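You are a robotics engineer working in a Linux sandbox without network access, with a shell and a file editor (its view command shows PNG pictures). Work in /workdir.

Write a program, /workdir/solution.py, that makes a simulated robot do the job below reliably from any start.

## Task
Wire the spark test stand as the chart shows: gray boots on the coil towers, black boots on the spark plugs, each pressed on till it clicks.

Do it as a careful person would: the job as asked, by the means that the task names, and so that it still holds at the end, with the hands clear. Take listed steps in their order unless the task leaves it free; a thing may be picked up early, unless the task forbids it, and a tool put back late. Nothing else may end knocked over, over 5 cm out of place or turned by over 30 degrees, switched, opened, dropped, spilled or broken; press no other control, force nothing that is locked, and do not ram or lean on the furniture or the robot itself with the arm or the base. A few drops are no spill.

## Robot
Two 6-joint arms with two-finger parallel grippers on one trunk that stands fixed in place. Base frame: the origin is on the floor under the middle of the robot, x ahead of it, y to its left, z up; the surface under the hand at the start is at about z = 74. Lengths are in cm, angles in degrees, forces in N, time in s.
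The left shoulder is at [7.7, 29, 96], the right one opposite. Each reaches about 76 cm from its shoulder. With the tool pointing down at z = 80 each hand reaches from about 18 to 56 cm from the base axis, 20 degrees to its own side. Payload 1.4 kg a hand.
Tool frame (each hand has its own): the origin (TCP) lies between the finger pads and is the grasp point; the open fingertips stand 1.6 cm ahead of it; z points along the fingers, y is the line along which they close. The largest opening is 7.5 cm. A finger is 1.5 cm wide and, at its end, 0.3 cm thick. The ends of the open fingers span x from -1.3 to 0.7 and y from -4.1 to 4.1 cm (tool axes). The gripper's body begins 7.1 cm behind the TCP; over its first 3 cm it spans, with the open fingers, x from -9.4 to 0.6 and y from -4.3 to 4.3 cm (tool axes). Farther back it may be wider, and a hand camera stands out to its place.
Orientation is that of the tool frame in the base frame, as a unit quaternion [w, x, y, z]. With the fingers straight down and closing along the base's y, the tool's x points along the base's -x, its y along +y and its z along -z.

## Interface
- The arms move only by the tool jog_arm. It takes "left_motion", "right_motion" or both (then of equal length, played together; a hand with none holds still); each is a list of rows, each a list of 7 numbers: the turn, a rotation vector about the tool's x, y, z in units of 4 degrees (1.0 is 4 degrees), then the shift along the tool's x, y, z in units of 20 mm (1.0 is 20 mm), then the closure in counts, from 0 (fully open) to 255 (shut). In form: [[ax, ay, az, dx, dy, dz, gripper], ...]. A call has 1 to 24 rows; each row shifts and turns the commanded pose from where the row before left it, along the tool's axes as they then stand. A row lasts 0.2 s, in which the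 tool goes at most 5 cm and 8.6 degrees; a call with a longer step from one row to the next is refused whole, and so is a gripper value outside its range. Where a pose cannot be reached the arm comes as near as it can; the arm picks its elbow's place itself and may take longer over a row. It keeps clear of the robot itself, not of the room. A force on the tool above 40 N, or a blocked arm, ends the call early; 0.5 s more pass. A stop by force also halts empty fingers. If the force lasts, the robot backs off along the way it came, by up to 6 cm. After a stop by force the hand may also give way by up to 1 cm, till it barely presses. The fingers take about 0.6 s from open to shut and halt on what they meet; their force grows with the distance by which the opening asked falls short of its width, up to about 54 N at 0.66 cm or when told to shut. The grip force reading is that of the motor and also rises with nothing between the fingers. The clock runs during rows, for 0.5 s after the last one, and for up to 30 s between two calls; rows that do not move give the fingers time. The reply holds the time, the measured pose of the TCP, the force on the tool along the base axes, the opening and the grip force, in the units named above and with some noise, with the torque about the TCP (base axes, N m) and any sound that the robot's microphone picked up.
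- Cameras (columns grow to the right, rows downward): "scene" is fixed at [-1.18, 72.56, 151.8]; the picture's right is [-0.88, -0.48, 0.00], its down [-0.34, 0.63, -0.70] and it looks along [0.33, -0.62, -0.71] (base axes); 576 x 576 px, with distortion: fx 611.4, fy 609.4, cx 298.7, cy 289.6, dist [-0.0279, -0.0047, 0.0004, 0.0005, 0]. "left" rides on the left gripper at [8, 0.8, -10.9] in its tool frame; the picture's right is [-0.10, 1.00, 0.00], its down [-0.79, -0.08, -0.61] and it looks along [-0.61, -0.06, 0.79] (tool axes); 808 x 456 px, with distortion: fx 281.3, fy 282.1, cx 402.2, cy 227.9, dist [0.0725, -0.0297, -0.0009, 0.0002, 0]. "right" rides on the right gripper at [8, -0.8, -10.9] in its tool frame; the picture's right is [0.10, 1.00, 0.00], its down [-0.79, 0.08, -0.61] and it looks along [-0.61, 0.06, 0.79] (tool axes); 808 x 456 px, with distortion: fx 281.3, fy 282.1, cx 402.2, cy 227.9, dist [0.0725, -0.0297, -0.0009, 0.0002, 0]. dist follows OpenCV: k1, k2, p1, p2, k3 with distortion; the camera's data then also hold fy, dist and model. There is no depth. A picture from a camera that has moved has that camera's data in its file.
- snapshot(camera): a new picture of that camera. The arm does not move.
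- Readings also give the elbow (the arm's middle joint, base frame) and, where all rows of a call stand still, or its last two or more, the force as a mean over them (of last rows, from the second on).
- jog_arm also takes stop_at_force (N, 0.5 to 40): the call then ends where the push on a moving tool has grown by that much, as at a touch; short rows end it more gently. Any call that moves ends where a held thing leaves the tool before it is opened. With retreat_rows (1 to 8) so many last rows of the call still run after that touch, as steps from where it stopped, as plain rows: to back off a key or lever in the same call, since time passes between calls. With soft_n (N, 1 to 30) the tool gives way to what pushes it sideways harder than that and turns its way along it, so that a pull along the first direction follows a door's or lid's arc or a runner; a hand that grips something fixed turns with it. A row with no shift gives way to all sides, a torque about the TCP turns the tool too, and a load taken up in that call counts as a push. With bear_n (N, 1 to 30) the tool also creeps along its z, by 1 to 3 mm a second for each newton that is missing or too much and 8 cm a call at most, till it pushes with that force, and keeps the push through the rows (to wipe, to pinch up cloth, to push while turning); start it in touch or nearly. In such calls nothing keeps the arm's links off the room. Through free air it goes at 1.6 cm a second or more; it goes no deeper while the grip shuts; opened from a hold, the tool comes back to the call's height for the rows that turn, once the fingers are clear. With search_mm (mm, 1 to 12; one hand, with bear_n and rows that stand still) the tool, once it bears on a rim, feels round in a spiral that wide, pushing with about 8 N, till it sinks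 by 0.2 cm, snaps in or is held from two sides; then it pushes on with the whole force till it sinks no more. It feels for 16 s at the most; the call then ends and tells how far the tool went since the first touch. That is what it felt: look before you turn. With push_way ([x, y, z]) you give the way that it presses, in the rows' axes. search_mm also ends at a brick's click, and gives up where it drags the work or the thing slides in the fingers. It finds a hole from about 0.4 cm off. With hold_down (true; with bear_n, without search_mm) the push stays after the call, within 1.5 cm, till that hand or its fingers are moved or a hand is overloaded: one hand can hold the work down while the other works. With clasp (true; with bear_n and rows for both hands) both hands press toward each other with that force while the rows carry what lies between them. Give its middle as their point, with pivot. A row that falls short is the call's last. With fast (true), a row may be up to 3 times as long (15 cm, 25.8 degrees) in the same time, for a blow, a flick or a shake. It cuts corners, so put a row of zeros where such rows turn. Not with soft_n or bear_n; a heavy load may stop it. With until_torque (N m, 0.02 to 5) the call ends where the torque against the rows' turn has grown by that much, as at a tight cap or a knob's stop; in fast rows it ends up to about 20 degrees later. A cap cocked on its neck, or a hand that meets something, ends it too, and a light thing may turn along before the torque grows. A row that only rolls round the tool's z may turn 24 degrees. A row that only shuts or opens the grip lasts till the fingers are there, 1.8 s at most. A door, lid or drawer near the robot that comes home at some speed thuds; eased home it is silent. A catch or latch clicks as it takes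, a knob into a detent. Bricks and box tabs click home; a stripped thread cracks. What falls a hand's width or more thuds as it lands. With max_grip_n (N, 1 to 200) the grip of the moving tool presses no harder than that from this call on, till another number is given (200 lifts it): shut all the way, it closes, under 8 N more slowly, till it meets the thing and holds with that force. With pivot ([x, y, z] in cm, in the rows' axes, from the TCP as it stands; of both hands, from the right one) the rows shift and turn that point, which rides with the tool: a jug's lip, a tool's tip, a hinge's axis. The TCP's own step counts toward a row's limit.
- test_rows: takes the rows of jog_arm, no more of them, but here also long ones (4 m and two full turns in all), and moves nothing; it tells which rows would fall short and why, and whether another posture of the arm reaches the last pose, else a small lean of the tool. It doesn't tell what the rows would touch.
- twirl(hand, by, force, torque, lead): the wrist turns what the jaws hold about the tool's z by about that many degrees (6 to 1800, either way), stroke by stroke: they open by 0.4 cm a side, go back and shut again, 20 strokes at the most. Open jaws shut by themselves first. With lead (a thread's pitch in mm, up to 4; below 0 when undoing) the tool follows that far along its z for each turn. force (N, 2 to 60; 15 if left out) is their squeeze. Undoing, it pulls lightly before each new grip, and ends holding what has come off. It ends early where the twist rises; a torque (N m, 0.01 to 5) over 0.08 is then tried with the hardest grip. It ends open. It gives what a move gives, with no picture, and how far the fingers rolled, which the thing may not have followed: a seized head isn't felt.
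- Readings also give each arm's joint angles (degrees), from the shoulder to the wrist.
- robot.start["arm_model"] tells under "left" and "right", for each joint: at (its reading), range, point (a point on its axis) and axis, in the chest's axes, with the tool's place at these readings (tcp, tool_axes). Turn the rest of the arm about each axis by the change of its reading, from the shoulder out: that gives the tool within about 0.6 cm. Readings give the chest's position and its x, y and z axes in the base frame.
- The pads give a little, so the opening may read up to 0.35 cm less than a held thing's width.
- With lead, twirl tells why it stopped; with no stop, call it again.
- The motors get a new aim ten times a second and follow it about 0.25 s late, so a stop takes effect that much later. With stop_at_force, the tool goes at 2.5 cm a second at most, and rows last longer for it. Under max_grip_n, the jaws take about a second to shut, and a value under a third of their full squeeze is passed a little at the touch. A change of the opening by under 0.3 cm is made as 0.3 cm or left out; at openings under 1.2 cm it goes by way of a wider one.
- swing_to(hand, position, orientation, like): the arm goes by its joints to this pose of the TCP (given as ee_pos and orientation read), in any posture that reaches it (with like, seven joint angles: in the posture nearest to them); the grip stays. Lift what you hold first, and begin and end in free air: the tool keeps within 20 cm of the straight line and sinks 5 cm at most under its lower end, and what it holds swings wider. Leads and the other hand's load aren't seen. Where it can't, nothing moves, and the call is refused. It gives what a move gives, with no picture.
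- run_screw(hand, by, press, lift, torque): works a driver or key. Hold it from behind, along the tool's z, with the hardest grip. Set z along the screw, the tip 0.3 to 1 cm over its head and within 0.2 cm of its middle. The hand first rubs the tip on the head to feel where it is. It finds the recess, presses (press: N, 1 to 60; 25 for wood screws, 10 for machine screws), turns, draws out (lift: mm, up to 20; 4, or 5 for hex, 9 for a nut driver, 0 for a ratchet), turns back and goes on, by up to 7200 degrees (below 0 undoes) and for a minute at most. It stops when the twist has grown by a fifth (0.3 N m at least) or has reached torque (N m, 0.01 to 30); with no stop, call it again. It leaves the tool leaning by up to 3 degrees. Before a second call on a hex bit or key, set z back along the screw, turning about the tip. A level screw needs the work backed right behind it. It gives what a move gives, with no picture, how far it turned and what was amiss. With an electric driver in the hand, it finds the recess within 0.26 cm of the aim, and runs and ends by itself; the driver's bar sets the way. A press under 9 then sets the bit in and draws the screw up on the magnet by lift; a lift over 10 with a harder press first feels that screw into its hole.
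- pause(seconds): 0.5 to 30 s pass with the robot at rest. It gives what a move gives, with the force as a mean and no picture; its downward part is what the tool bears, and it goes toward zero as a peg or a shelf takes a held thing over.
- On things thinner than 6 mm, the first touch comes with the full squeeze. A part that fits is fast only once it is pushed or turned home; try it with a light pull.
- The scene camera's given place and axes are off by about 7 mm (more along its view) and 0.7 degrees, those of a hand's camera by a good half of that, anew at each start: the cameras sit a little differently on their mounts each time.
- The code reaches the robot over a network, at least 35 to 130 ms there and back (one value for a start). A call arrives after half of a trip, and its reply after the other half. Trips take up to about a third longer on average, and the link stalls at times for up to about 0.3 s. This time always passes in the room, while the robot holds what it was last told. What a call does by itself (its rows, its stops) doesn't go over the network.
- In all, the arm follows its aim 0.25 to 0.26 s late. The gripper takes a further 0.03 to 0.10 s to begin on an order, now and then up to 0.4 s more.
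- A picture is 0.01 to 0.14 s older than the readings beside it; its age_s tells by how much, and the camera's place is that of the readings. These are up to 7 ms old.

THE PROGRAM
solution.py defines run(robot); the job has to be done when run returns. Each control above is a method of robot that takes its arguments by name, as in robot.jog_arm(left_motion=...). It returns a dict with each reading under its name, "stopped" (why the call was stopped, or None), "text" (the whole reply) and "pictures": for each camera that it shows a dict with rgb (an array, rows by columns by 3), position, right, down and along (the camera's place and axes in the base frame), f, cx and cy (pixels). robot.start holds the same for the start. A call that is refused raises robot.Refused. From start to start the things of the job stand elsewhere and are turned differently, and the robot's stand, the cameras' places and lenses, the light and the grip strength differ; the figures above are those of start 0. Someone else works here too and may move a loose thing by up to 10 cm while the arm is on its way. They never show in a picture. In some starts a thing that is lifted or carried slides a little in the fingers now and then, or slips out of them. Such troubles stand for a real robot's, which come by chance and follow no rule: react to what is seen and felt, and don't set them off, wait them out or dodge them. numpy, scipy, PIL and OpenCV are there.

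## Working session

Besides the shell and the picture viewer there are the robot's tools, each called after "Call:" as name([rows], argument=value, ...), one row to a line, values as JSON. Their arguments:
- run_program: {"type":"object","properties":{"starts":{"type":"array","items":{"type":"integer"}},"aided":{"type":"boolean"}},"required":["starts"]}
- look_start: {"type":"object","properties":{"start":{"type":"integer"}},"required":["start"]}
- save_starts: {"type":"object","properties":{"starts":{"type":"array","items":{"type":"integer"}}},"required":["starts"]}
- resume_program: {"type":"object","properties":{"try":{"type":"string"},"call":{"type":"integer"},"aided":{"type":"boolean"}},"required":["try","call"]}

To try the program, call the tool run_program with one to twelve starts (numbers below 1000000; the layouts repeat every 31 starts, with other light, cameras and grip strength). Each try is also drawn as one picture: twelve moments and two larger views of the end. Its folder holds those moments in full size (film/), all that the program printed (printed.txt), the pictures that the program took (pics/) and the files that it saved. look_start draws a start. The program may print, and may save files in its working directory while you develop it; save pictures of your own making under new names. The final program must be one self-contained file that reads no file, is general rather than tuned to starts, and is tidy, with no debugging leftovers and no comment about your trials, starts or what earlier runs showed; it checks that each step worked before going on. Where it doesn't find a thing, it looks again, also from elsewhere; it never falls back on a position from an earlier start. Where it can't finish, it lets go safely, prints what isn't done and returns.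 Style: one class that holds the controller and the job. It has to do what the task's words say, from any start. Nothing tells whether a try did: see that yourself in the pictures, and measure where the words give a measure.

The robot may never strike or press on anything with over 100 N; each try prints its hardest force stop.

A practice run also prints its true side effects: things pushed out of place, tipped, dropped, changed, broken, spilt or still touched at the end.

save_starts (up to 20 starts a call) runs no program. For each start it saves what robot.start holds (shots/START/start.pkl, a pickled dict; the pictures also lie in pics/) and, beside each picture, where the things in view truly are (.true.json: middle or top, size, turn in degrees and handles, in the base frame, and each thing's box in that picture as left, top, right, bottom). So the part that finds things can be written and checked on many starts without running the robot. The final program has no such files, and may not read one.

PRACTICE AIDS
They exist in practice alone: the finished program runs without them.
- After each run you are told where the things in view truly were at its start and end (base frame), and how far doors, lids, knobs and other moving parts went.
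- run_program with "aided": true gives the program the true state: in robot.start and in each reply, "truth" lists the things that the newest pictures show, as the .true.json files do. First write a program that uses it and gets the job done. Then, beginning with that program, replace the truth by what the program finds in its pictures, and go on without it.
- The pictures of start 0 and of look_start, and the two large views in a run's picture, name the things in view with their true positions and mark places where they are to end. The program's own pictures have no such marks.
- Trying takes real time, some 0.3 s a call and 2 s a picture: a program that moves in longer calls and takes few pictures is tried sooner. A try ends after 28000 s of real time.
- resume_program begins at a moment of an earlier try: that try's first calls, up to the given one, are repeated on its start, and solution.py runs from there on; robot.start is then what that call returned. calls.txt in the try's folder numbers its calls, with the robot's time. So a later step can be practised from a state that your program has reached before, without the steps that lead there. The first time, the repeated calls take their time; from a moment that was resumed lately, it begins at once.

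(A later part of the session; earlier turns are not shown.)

View /workdir/dev/z.png

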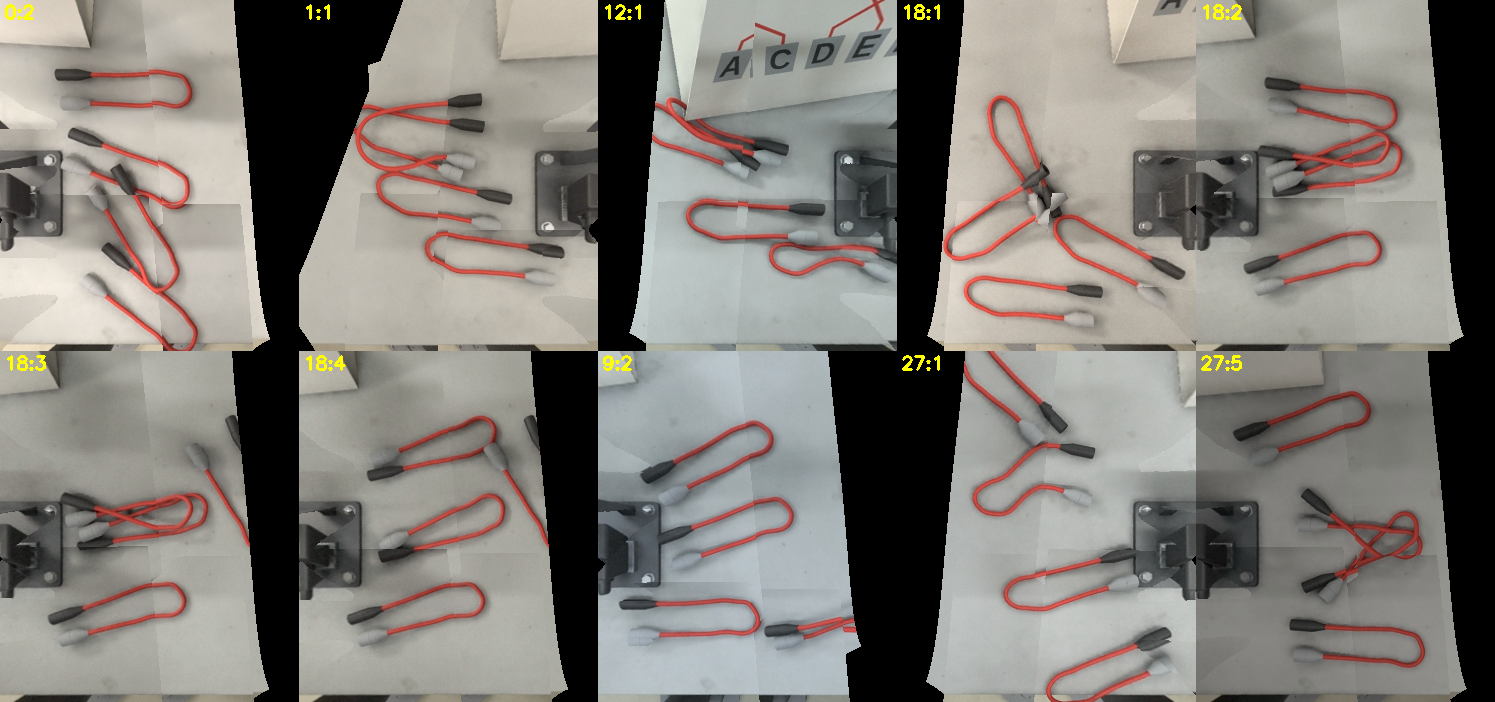

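```bash
cd /workdir && ls src dev && wc -l src/*.py && cat mk.sh && cat src/a_head.py
```

```text
dev:
G.pkl
arm0.py
ba0.py
ba1.py
base.py
bird.py
e1.py
e2.py
e3.py
e4.py
e5.py
e6.py
e7.py
e8.py
e9.py
fing0.py
fing1.py
fing2.py
geo.py
good.pkl
items.pkl
lay.py
lg.py
lib.py
m_scene0.png
m_scene18.png
m_scene27.png
m_scene9.png
mock.py
mont.py
mounts.pkl
off.py
placed.pkl
stand_fit.py
stands.pkl
sub.py
t1.py
t10.py
t11.py
t12.py
t13.py
t14.py
t15.py
t16.py
t17.py
t18.py
t19.py
t2.py
t20.py
t21.py
t22.py
t23.py
t24.py
t25.py
t26.py
t27.py
t28.py
t29.py
t3.py
t30.py
t31.py
t32.py
t4.py
t40.py
t41.py
t42.py
t43.py
t44.py
t5.py
t6.py
t7.py
t8.py
t9.py
traces.pkl
two.py
view.py
vv.py
wrap.py
xa.py
xb.py
xc.py
xd.py
z.png
z2.png
zoom.py

src:
a_head.py
b_vision.py
c_arm.py
d_hand.py
e_stand.py
f_boots.py
f_cables.py
g_calib.py
h_space.py
j_job.py
   58 src/a_head.py
  259 src/b_vision.py
   84 src/c_arm.py
   65 src/d_hand.py
  109 src/e_stand.py
  232 src/f_boots.py
  105 src/f_cables.py
   61 src/g_calib.py
  156 src/h_space.py
  693 src/j_job.py
 1822 total
#!/bin/bash
# [EXP=file] mk.sh STOP [RESUME]
cd /workdir; cat src/*.py dev/wrap.py $EXP > solution.py; echo "STOP = ${1:-99}; RESUME = '${2}'" >> solution.py; python -c "import ast;ast.parse(open('solution.py').read())"
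import itertools
from contextlib import suppress
from copy import copy
from types import SimpleNamespace

import cv2
import numpy as np
from scipy.spatial import KDTree
from scipy.spatial.transform import Rotation

cv2.setNumThreads(1)
X, Y, Z = np.eye(3)
TABLE = 74.0


# ---------------------------------------------------------------- geometry

def unit(v):
    v = np.asarray(v, float)
    return v / np.maximum(np.linalg.norm(v, axis=-1, keepdims=True), 1e-12)


def turn(vector):
    """Rotation matrix of a rotation vector in radians."""
    return cv2.Rodrigues(np.asarray(vector, float))[0]


def turn_of(matrix):
    return Rotation.from_matrix(matrix).as_rotvec()


def frame(rotation=np.eye(3), origin=(0, 0, 0)):
    pose = np.tile(np.eye(4), np.broadcast_shapes(np.shape(rotation)[:-2], np.shape(origin)[:-1]) + (1, 1))
    pose[..., :3, :3], pose[..., :3, 3] = rotation, origin
    return pose


def inverse(pose):
    return frame(pose[:3, :3].T, -pose[:3, :3].T @ pose[:3, 3])


def apply(pose, points):
    return np.asarray(points, float) @ pose[:3, :3].T + pose[:3, 3]


def nudge(step):
    """Small motion: rotation vector, then shift."""
    return frame(turn(step[:3]), step[3:6])


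def step_of(pose):
    return np.r_[turn_of(pose[:3, :3]), pose[:3, 3]]


def across(axis):
    """Two unit vectors square to an axis; the first one is level."""
    first = unit(np.cross(Z if abs(axis[2]) < 0.99 else X, axis))
    return first, np.cross(axis, first)
```

```bash
cd /workdir && sed -n 1,420p src/j_job.py
```

```text
# --------------------------------------------------------------------- job

WIRING = {"A": "3", "B": "2", "C": "1", "D": "6", "E": "4", "F": "7", "G": "8", "H": "5"}

# Each lead with the posts that its boots go to in turn. The towers are filled from the middle out. The hand can't
# get to a tower under a black boot, so some black boots wait on another plug, unclicked. Where the stand is too near
# to take a black boot from before the towers, the gray one first hangs on an outer tower.
MOVES = "D:D3 E:E4 F:F5 G:G6 H:H G:8 F:7 D:6 H:5 C:C3 B:B2 A:A C:1 A:3"
NEAR_MOVES = "D:B5D3 E:G4E F:G5F G:G6 H:H G:8 F:7 D:6 C:B5C B:B2 A:A C:1 A:3 H:5"
HUNG = {"gray": 1.7, "black": 1.9}
PARKED = np.radians([-58, 5, 92, 80, 90, 0])
STAND_OFF = 1.3  # how far before a post a boot is brought to its height
ABOVE_ALL = 14.5
HANGING = 24.0  # held this high by one boot, a lead hangs clear of the table
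TOUCH = 18.0  # the force at which a hand that comes down stops
AWKWARD, BLOCKED = 1.2, 5.0  # costs of a plan: from here on it is avoided, and from there on never tried
SIDE_VIEWS = ((-4, 25, -90), (16, 25, -90), (14, 39, -90), (-4, 39, -90))  # x, y and heading, on the left
WIDER_VIEWS = ((-8, 6, 0), (-10, 22, -60), (-8, 48, -70), (10, 50, -70), (26, 34, -70))
TRIM_LIMIT = np.radians([1, 1, 1.2, 3.5, 3.5, 3.5])


class SparkStandWirer:
    """Wires the stand lead by lead. All poses are in the stand's frame; a step that fails raises RuntimeError."""

    def __init__(self, robot):
        self.robot, self.reply = robot, robot.start
        self.model, self.fixed, self.chart = stand_model(), stand_balls(), chart_balls(frame(origin=28 * X))
        self.errors, self.covariance, self.sightings = ERROR_MEAN.copy(), np.diag(ERROR_SPREAD ** 2), []
        self.aim = {hand: self.reading(hand) for hand in HANDS}
        self.nominal = {hand: inverse(self.aim[hand]) @ view_of(robot.start["pictures"][hand]).pose for hand in HANDS}
        self.mount = dict(self.nominal)
        self.offset = {hand: np.zeros(6) for hand in HANDS}  # true joint angles less read ones, as last seen
        self.trim = {hand: np.zeros(6) for hand in HANDS}  # commanded joint angles less those reached
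        self.counts = dict.fromkeys(HANDS, 0)
        self.adrift = set()  # hands whose commanded pose is known only roughly, since they were stopped
        self.hand = "left"
        self.held = None  # the boot in the fingers, in the tool's frame
        self.places, self.depths = {}, {}  # the post that each (lead, kind) is on; how deep on each post
        self.loose, self.cables = [], np.zeros((0, 4))  # boots and bits of cable on the table, as last seen
        self.lying, self.spurned = [], []  # the leads that were left on the table; where picks have failed
        self.trail = []  # the way that the held boot has come
        self.clicked = False

    # ---- arm control

    def reading(self, hand):
        axes = Rotation.from_quat(np.roll(self.reply[hand + "_orientation"], -1)).as_matrix()
        return frame(axes, self.reply[hand + "_ee_pos"])

    def gap(self):
        return self.reply[self.hand + "_finger_gap"]

    def joints(self):
        return joints_for(self.hand, self.reading(self.hand))[0]

    def joints_at(self, pose):
        return joints_for(self.hand, stand_pose(self.errors) @ pose, self.offset[self.hand])[0]

    def pose_at(self, joints):
        return inverse(stand_pose(self.errors)) @ chain(self.hand, joints + self.offset[self.hand])[0]

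    def tool(self):
        return self.pose_at(self.joints())

    def jog(self, rows, **options):
        """Play rows of turns and shifts; returns whether they ran through."""
        hand = self.hand
        for first in range(0, len(rows), 24):
            motion = [[*map(float, row), self.counts[hand]] for row in rows[first:first + 24]]
            self.reply = self.robot.jog_arm(**{hand + "_motion": motion}, **options)
            self.clicked |= "snap" in self.reply["text"]
            if self.reply["stopped"] or "out of reach" in self.reply["text"]:
                self.aim[hand], self.trim[hand] = self.reading(hand), np.zeros(6)
                self.adrift.add(hand)
                return False
        return True

    def anchor(self):
        """Give the commanded pose outright, so that it is known exactly again."""
        hand, aim = self.hand, self.aim[self.hand]
        with suppress(self.robot.Refused):
            self.reply = self.robot.swing_to(
                hand=hand, position=aim[:3, 3].tolist(), like=self.reply[hand + "_joint angles"],
                orientation=np.roll(Rotation.from_matrix(aim[:3, :3]).as_quat(), 1).tolist())
            self.adrift.remove(hand)

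    def drive(self, stops, stride=1.5, **options):
        """Command the arm through these joint angles."""
        hand, rows = self.hand, []
        for joints in joint_path(hand, [joints_for(hand, self.aim[hand])[0], *stops], stride):
            pose = chain(hand, np.clip(joints, *LIMITS.T))[0]
            rows.append(step_of(inverse(self.aim[hand]) @ pose) / np.repeat([np.radians(4), 2], 3))
            self.aim[hand] = pose
        return self.jog(rows + [np.zeros(6)], **options)

    def reach(self, goal, tolerance=0.15, tries=3, **options):
        """Bring the tool to a pose nearby, making up for the joints' sag and friction."""
        target, trim = self.joints_at(goal), self.trim
        for _ in range(tries):
            if not self.drive([target + trim[self.hand]], **options):
                return False
            miss = step_of(inverse(goal) @ self.tool())
            if np.linalg.norm(miss[3:]) < tolerance and np.linalg.norm(miss[:3]) < 0.03:
                break
            trim[self.hand] = np.clip(trim[self.hand] + 0.8 * (target - self.joints()), -TRIM_LIMIT, TRIM_LIMIT)
        return np.linalg.norm(miss[3:]) < 0.6

    def raised(self, pose, height):
        """Joint angles for a pose lifted by so much, and drawn toward the shoulder if the reach needs it."""
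        hand, based = self.hand, stand_pose(self.errors) @ frame(origin=height * Z) @ pose
        inward = unit((BASE * [1, HANDS[hand], 1] - based[:3, 3]) * [1, 1, 0])
        pulls = np.r_[0:25, -1:-12:-1] * (height > 0)
        joints, room = joints_for(hand, frame(origin=np.outer(pulls, inward)) @ based, self.offset[hand])
        return np.clip(joints[(np.minimum(room, 0.12) - 0.002 * abs(pulls)).argmax()], *(LIMITS + [0.05, -0.05]).T)

    def travel(self, goal, floor=ABOVE_ALL):
        """Go to a pose by the lowest clear way that keeps the tool above a floor."""
        hand = self.hand
        self.offset[hand] = joint_errors(self.errors, hand).copy()
        ends, balls, routes = (self.tool(), goal), self.obstacles(), []
        for rise in (0, 3, 6, 10, 15):
            stops = [self.raised(end, max(floor - end[2, 3], 0) + rise) for end in ends]
            poses = np.array([self.pose_at(joints) for joints in joint_path(hand, stops, 2.5)])
            low = np.maximum(floor - 1 - poses[:, 2, 3], 0)
            routes.append(((self.strain(hand, poses, self.gap(), balls, 1.5) + low).max() + 0.03 * rise, stops))
        self.follow([*min(routes, key=lambda route: route[0])[1], self.joints_at(goal)])
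        if hand in self.adrift and not self.held:
            self.anchor()

    def follow(self, stops):
        """Go through these joint angles in free air."""
        self.trail += [self.joints(), *stops]
        self.trim[self.hand] *= 0.3
        if not self.drive([joints + self.trim[self.hand] for joints in stops], 2.5 if self.held else 4.5):
            raise RuntimeError("the arm was stopped on its way")

    def use(self, hand):
        """Work with this hand; the other one is parked first."""
        if hand != self.hand:
            self.park()
            self.hand = hand

    def park(self):
        self.travel(self.pose_at(PARKED))

    def open_to(self, gap):
        counts = round(255 * (1 - gap / 7.5))
        if counts != self.counts[self.hand]:
            self.counts[self.hand] = counts
            self.jog([np.zeros(6)])

    # ---- seeing

    def picture(self):
        return view_of(self.robot.snapshot(camera=self.hand)["pictures"][self.hand])

    def look(self, view=None, gap=None, place=True):
        """A picture from the hand, placed on the stand; this also refines what is known of the arm's errors."""
        hand, view, mount = self.hand, view or self.picture(), self.mount[self.hand]
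        joints = joints_for(hand, view.pose @ inverse(self.nominal[hand]))[0]
        view.pose = mount
        view.hidden = grown(hand_mask(view, gap or self.gap()), 1)
        in_hand = covered(view, [boot_hull(self.held)] if self.held else [])
        view.pose = expected = self.pose_at(joints) @ mount
        if not place:
            return view
        boots = covered(view, [boot_hull(boot) for boot in self.mounted()])
        jacobian = camera_pose(self.errors, hand, joints, mount)[1]
        information = register(view, self.model, grown(view.hidden | view.red | in_hand | boots, 3), expected,
                               jacobian @ self.covariance @ jacobian.T + UNMODELLED,
                               widely=sum(seen.hand == hand for seen in self.sightings) < 6)
        if information is not None:
            self.sightings = [seen for seen in self.sightings[-70:]
                              if seen.hand != hand or np.abs(seen.joints - joints).max() > 0.08]
            self.sightings.append(SimpleNamespace(
                hand=hand, joints=joints, mount=mount, pose=view.pose,
                weight=information @ np.linalg.inv(4 * np.eye(6) + UNMODELLED @ information)))
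            self.errors, self.covariance = calibrate(self.errors, self.sightings)
            self.offset[hand] = joints_for(hand, stand_pose(self.errors) @ view.pose @ inverse(mount))[0] - joints
        return view

    def find_the_stand(self):
        """Find the stand roughly, from the hand that sees it best."""
        for attempt in range(4):
            found = []
            for self.hand in HANDS:
                if attempt:
                    self.drive([np.radians([30 - 12 * attempt, 12, 85, 95 - 12 * attempt, 90, 20 * attempt - 30])], 4.5)
                view = self.picture() if attempt else view_of(self.robot.start["pictures"][self.hand])
                pose, view.pose = view.pose, self.nominal[self.hand]
                blocked, view.pose = grown(hand_mask(view, self.gap()), 6) | view.red, pose
                found.append((*find_stand(view, self.model, blocked), self.hand))
            found.sort(key=lambda result: -result[1])
            stand, match, _ = found[0]
            if match > 0.65:
                self.errors[12:] = *stand[:3, 3], turn_of(stand[:3, :3])[2]
                self.covariance[12:, 12:] = np.diag([1, 1, 0.01, 0.003])
                return [hand for *_, hand in found]
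        raise RuntimeError("the stand wasn't found")

    def calibrate_hands(self):
        """Find each camera on its hand and each hand on the stand."""
        hands = self.find_the_stand()
        for self.hand in hands:
            first, gap = self.picture(), self.gap()
            self.travel(self.viewpoint([2, 21 * HANDS[self.hand], 0], -20 * HANDS[self.hand], 30), 22)
            self.open_to(OPENING["gray"])
            shots = [(first, gap), (self.picture(), self.gap())]
            self.mount[self.hand] = find_mount([(copy(view), gap) for view, gap in shots], self.nominal[self.hand])[0]
            for view, gap in shots:
                self.look(view, gap)
            self.park()

    def viewpoint(self, target, heading, distance):
        """A tool pose from which the hand's camera has a target well in view, looking about along a heading."""
        swing, pitch, lean, extra = np.array(list(itertools.product(
            range(-60, 61, 15), range(-10, 41, 10), (0, 15, -15), (-4, 0, 4)))).T
        axes = attitude(heading + swing, pitch, lean)
        eye = self.mount[self.hand][:3, 3] + (distance + extra)[:, None] * unit([-0.33, 0, 1])
        poses = frame(axes, target - (axes @ eye[:, :, None])[..., 0])
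        dislike = (swing / 60) ** 2 + ((pitch - 5) / 50) ** 2 + (lean / 40) ** 2 + (extra / 10) ** 2
        return poses[(self.strain(self.hand, poses, 3.5, self.obstacles(), 2.5) * 3 + dislike).argmin()]

    def survey(self, spots):
        """Look at each (place, heading, distance) and note the loose boots; returns the views."""
        views, boots = [], []
        for place, heading, distance in spots:
            self.travel(self.viewpoint(place, heading, distance))
            view = self.look(place=abs(place[1]) < 35)
            view.hidden |= grown(covered(view, [boot_hull(boot) for boot in self.mounted()]), 4)
            views.append(view)
            boots += loose_boots(view, distance + 14)
        self.loose = distinct([triangulated(boot, views) for boot in distinct(boots)])
        self.cables = np.zeros((0, 4))
        return views

    def mounted(self, but=None):
        return [boot_on(post, depth) for post, depth in self.depths.items() if post != but]

    # ---- planning

    def obstacles(self, but=None):
        """Balls for the chart, the stand and the boots on it, less one post and its boot."""
        balls = self.fixed
        if but:
            balls = balls[(np.linalg.norm(balls[:, 1:3] - tip_of(but)[1:], axis=1) > 0.01)]
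        return np.vstack([balls, self.chart] + [boot_balls(boot) for boot in self.mounted(but)])

    def strain(self, hand, poses, gap, balls, margin=0.6):
        """How near each tool pose comes to the arm's limits or to a collision: 0 is well clear, 2 or more touches."""
        shape, poses = poses.shape[:-2], poses.reshape(-1, 4, 4)
        based = stand_pose(self.errors) @ poses
        joints, room = joints_for(hand, based, joint_errors(self.errors, hand))
        misread = inverse(based[room.argmax()]) @ chain(hand, joints[room.argmax()])[0]
        corners = hand_corners(based, hand, gap)
        platform = np.minimum(platform_clearance(corners), platform_clearance(hand_corners(based @ misread, hand, gap)))
        heights = corners[..., 2] - TABLE
        return 2 * (shortfall(room, 0.14) + shortfall(platform - 0.1, margin)
                    + shortfall(ball_clearance(poses, gap, balls), margin)
                    + shortfall(heights.min(axis=1), margin / 2) + shortfall(heights[:, :8].min(axis=1), 3)).reshape(shape)

    def post_strain(self, hand, post, grips):
        """For each lean and grip: the strain of putting a boot on a post, or taking it off."""
        kind, balls = kind_of(post), self.obstacles(post)
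        width = 2 * PROFILE[kind][-1, 1] - 0.1
        on, off = (boot_on(post, d).pose @ ROLLS[:, None] @ grips for d in (SEATED[kind] + 0.2, -STAND_OFF))
        return np.maximum.reduce([self.strain(hand, on, OPENING[kind], balls), self.strain(hand, on, width, balls),
                                  self.strain(hand, off, width, balls)]) + 0.8 * LEANS[:, None] ** 2

    def table_strain(self, hand, boot, grips, lean):
        """For each lean and grip: the strain of taking a loose boot."""
        rolled, gap = levelled(boot) @ ROLLS[:, None], OPENING[boot.kind]
        poses, balls = rolled @ grips, self.obstacles()
        others = [boot_balls(other) for other in self.loose
                  if np.linalg.norm(along(other, 1.5) - along(boot, 1.5)) > 1.3]
        clutter = ball_clearance(poses.reshape(-1, 4, 4), gap, np.vstack([self.cables] + others))
        return (self.strain(hand, poses, gap, balls) + self.strain(hand, lifted(poses, rolled, 4.5), gap, balls) / 2
                + np.minimum(0.3 * shortfall(clutter, 0.4), 1.5).reshape(poses.shape[:2])
                + (1.5 + 10 * abs(lean)) * (LEANS[:, None] - lean) ** 2)

    def plan(self, boot, source, post, hands=HANDS, lean=0.0):
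        """The hand, lean and grip that suit taking a boot and, if one is given, putting it on a post.

        The cost leaves out what the post alone would cost.
        """
        (grips, dislike), plans, least = grip_choices(boot.kind, either_way=not (source or post)), [], np.inf
        for hand in hands:
            ahead = dislike + (self.post_strain(hand, post, grips).min(axis=0) if post else 0)
            cost = self.post_strain(hand, source, grips) if source else self.table_strain(hand, boot, grips, lean)
            cost, least = cost + ahead + 0.15 * (hand != self.hand), min(least, ahead.min())
            roll, grip = np.unravel_index(cost.argmin(), cost.shape)
            plans.append(SimpleNamespace(cost=cost.min(), hand=hand, roll=ROLLS[roll], grip=grips[grip]))
        best = min(plans, key=lambda plan: plan.cost)
        best.cost -= least
        return best

    def plan_pinch(self, lead):
        """Where the present hand best takes a lead by its cable."""
        (poses, nodes, dislike), gap, balls = pinch_choices(lead), OPENING["cable"], self.obstacles()
        poses = off_table(poses, gap, 0.3)
        clutter = np.vstack([np.c_[other.points, GIRTH] for other in [lead] + self.lying])
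        cost = (dislike + self.strain(self.hand, poses, gap, balls, 1.2) + self.failures_at(lead.points[nodes])
                + self.strain(self.hand, frame(origin=4 * Z) @ poses, gap, balls, 1.2) / 2
                + np.minimum(0.5 * shortfall(ball_clearance(poses, gap, clutter), 0.6), 3))
        best = cost.argmin()
        return SimpleNamespace(cost=cost[best], pose=poses[best], cable=lead.points[nodes[best] - 2:nodes[best] + 3])

    def crowding(self, outlines, leads):
        """For each set of points on the table: how near it comes to these leads, to fixed things or to the table's edge."""
        balls = self.obstacles()
        taken = KDTree(np.vstack([balls[balls[:, 2] < 5, :2]] + [lead.points[:, :2] for lead in leads]))
        return (6 * shortfall(taken.query(outlines[..., :2])[0], 3).mean(axis=-1)
                + 6 * shortfall(outlines[..., 0].min(axis=-1) + 14, 4))

    def failures_at(self, points):
        return sum(np.linalg.norm(points - spot, axis=-1) < 2 for spot in self.spurned)

    def bother(self, lead, post):
        """How hard it is to take a lead by its gray boot and, if one is given, put that on a post."""
        gray = lead.boots.get("gray")
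        if not gray:
            return BLOCKED
        return self.plan(gray, None, post).cost + 0.7 * self.failures_at(along(gray, 2.0)) + 4 * max(0.8 - gray.merit, 0)

    # ---- finding boots

    def find_lead(self, post):
        """The loose lead that is best taken next to a tower: on top of the others, and most in the way."""
        def dislike(lead):
            return (min(self.bother(lead, post), 2) / 2 + 3 * sum(max(beneath(lead, other), 0) for other in leads)
                    + 0.06 * apart(lead.points, tip_of(post)[None] - 7 * X).min() + self.failures_at(lead.points).max() / 2
                    + 1.5 * (len(lead.boots) < 2) + 3 * ("gray" not in lead.boots))

        near = side_of(post)
        fixed_ends = np.array([along(boot, -1.0) for boot in self.mounted()] + [99 * X])
        for side, spots in ((near, SIDE_VIEWS), (near, WIDER_VIEWS), (-near, SIDE_VIEWS)):
            self.use("left" if side > 0 else "right")
            views = self.survey([([x, y * side, 0], heading * side, 28) for x, y, heading in spots])
            chart, match = find_chart(views)
            if match > 0.75:
                self.chart = chart_balls(chart)
            leads = traced_leads(views, [boot for boot in self.loose if boot.merit > 0.55])
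            choices = [lead for lead in leads if np.linalg.norm(lead.points[:, None] - fixed_ends, axis=2).min() > 1.5]
            if choices:
                best = min(choices, key=dislike)
                self.lying = [lead for lead in leads if lead is not best]
                return best
        raise RuntimeError("no loose lead was found")

    def find_black(self, lead):
        """The loose black boot whose cable runs toward that of a lead's gray boot."""
        tower = self.places[lead, "gray"]
        tip, side = tip_of(tower), side_of(tower)
        self.use("left" if side > 0 else "right")
        junction, bend = np.array([-5.5, tip[1] + 7 * side, 1]), np.array([-15, tip[1] + 2.5 * side, 1])
        foreign = [other.boots["black"] for other in self.lying if "black" in other.boots]

        def misfit(boot):
            known = any(np.linalg.norm(along(boot, 0.0) - along(other, 0.0)) < 1.5 for other in foreign)
            return (np.linalg.norm(along(boot, -10.0) - bend) + 0.5 * np.linalg.norm(along(boot, 0.0) - junction)
                    + 9 * known + 10 * max(0.8 - boot.merit, 0))

        for looks in (((0, 0), (3, -60)), ((-7, -40), (7, 20)), ((-3, -90), (-9, 20))):
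            self.survey([(junction + [1.5, shift * side, 0], heading * side, 23) for shift, heading in looks])
            boots = [boot for boot in self.loose if boot.kind == "black" and misfit(boot) < 14]
            if boots:
                return min(boots, key=misfit)
        raise RuntimeError("the black boot wasn't found")

    def see_on(self, post):
        """The boot that hangs or sits on a post, as it shows from here."""
        boot = fit_boot(self.look(), boot_on(post, self.depths[post], (4, 5, 0.35, 0.3, 0.2)))
        mouth = along(boot, length_of(boot.kind)) - tip_of(post)
        if boot.merit < 0.15 or np.linalg.norm(mouth[1:]) > 0.7:
            self.forget(post)
            raise RuntimeError(f"the boot has come off {post}")
        self.depths[post] = mouth[0]
        return boot

    def forget(self, post):
        self.places = {boot: place for boot, place in self.places.items() if place != post}
        del self.depths[post]

    # ---- handling boots

    def approach(self, boot, source, post, lean=0.0):
        """Open the hand above a boot, on the table or on a source post, so that it can go on to another post."""
        plan = self.plan(boot, source, post, HANDS, lean)
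        if plan.cost > BLOCKED:
            raise RuntimeError("the hand can't get at the boot")
        self.use(plan.hand)
        self.open_to(OPENING[boot.kind])
        rolled = levelled(boot) @ plan.roll
        self.travel(lifted(rolled @ plan.grip, rolled, 5))
        return plan

    def grip(self, boot):
        before = carried(inverse(self.tool()), boot)
        self.open_to(0)
        if not 0.8 < self.gap() < 2.3:
            raise RuntimeError("the fingers missed the boot")
        self.held, self.trail = gripped(before), [self.joints()]

    def pick_up(self, boot, post, lean=0.0):
        """Take a boot from the table, finding it anew on the way down."""
        self.spurned.append(along(boot, 2.0))
        plan = self.approach(boot, None, post, lean)
        propped = along(boot, 2.0)[2] > PROFILE[boot.kind][-1, 1] + 0.45
        for height in (2.2, 0, None):
            view = self.look()
            boot = fit_boot(view, loosened(boot, 3, 0.2) if propped else on_table(view, boot, 0.3))
            if boot.merit < 0.5 or height and not shade_fits(view, boot, 0.1):
                raise RuntimeError("the boot isn't where it was seen")
            if height:
                self.cables = cable_balls(view, boot)
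                plan = self.plan(boot, None, post, [self.hand], lean)
                if plan.cost > BLOCKED:
                    raise RuntimeError("the hand can't get at the boot")
```

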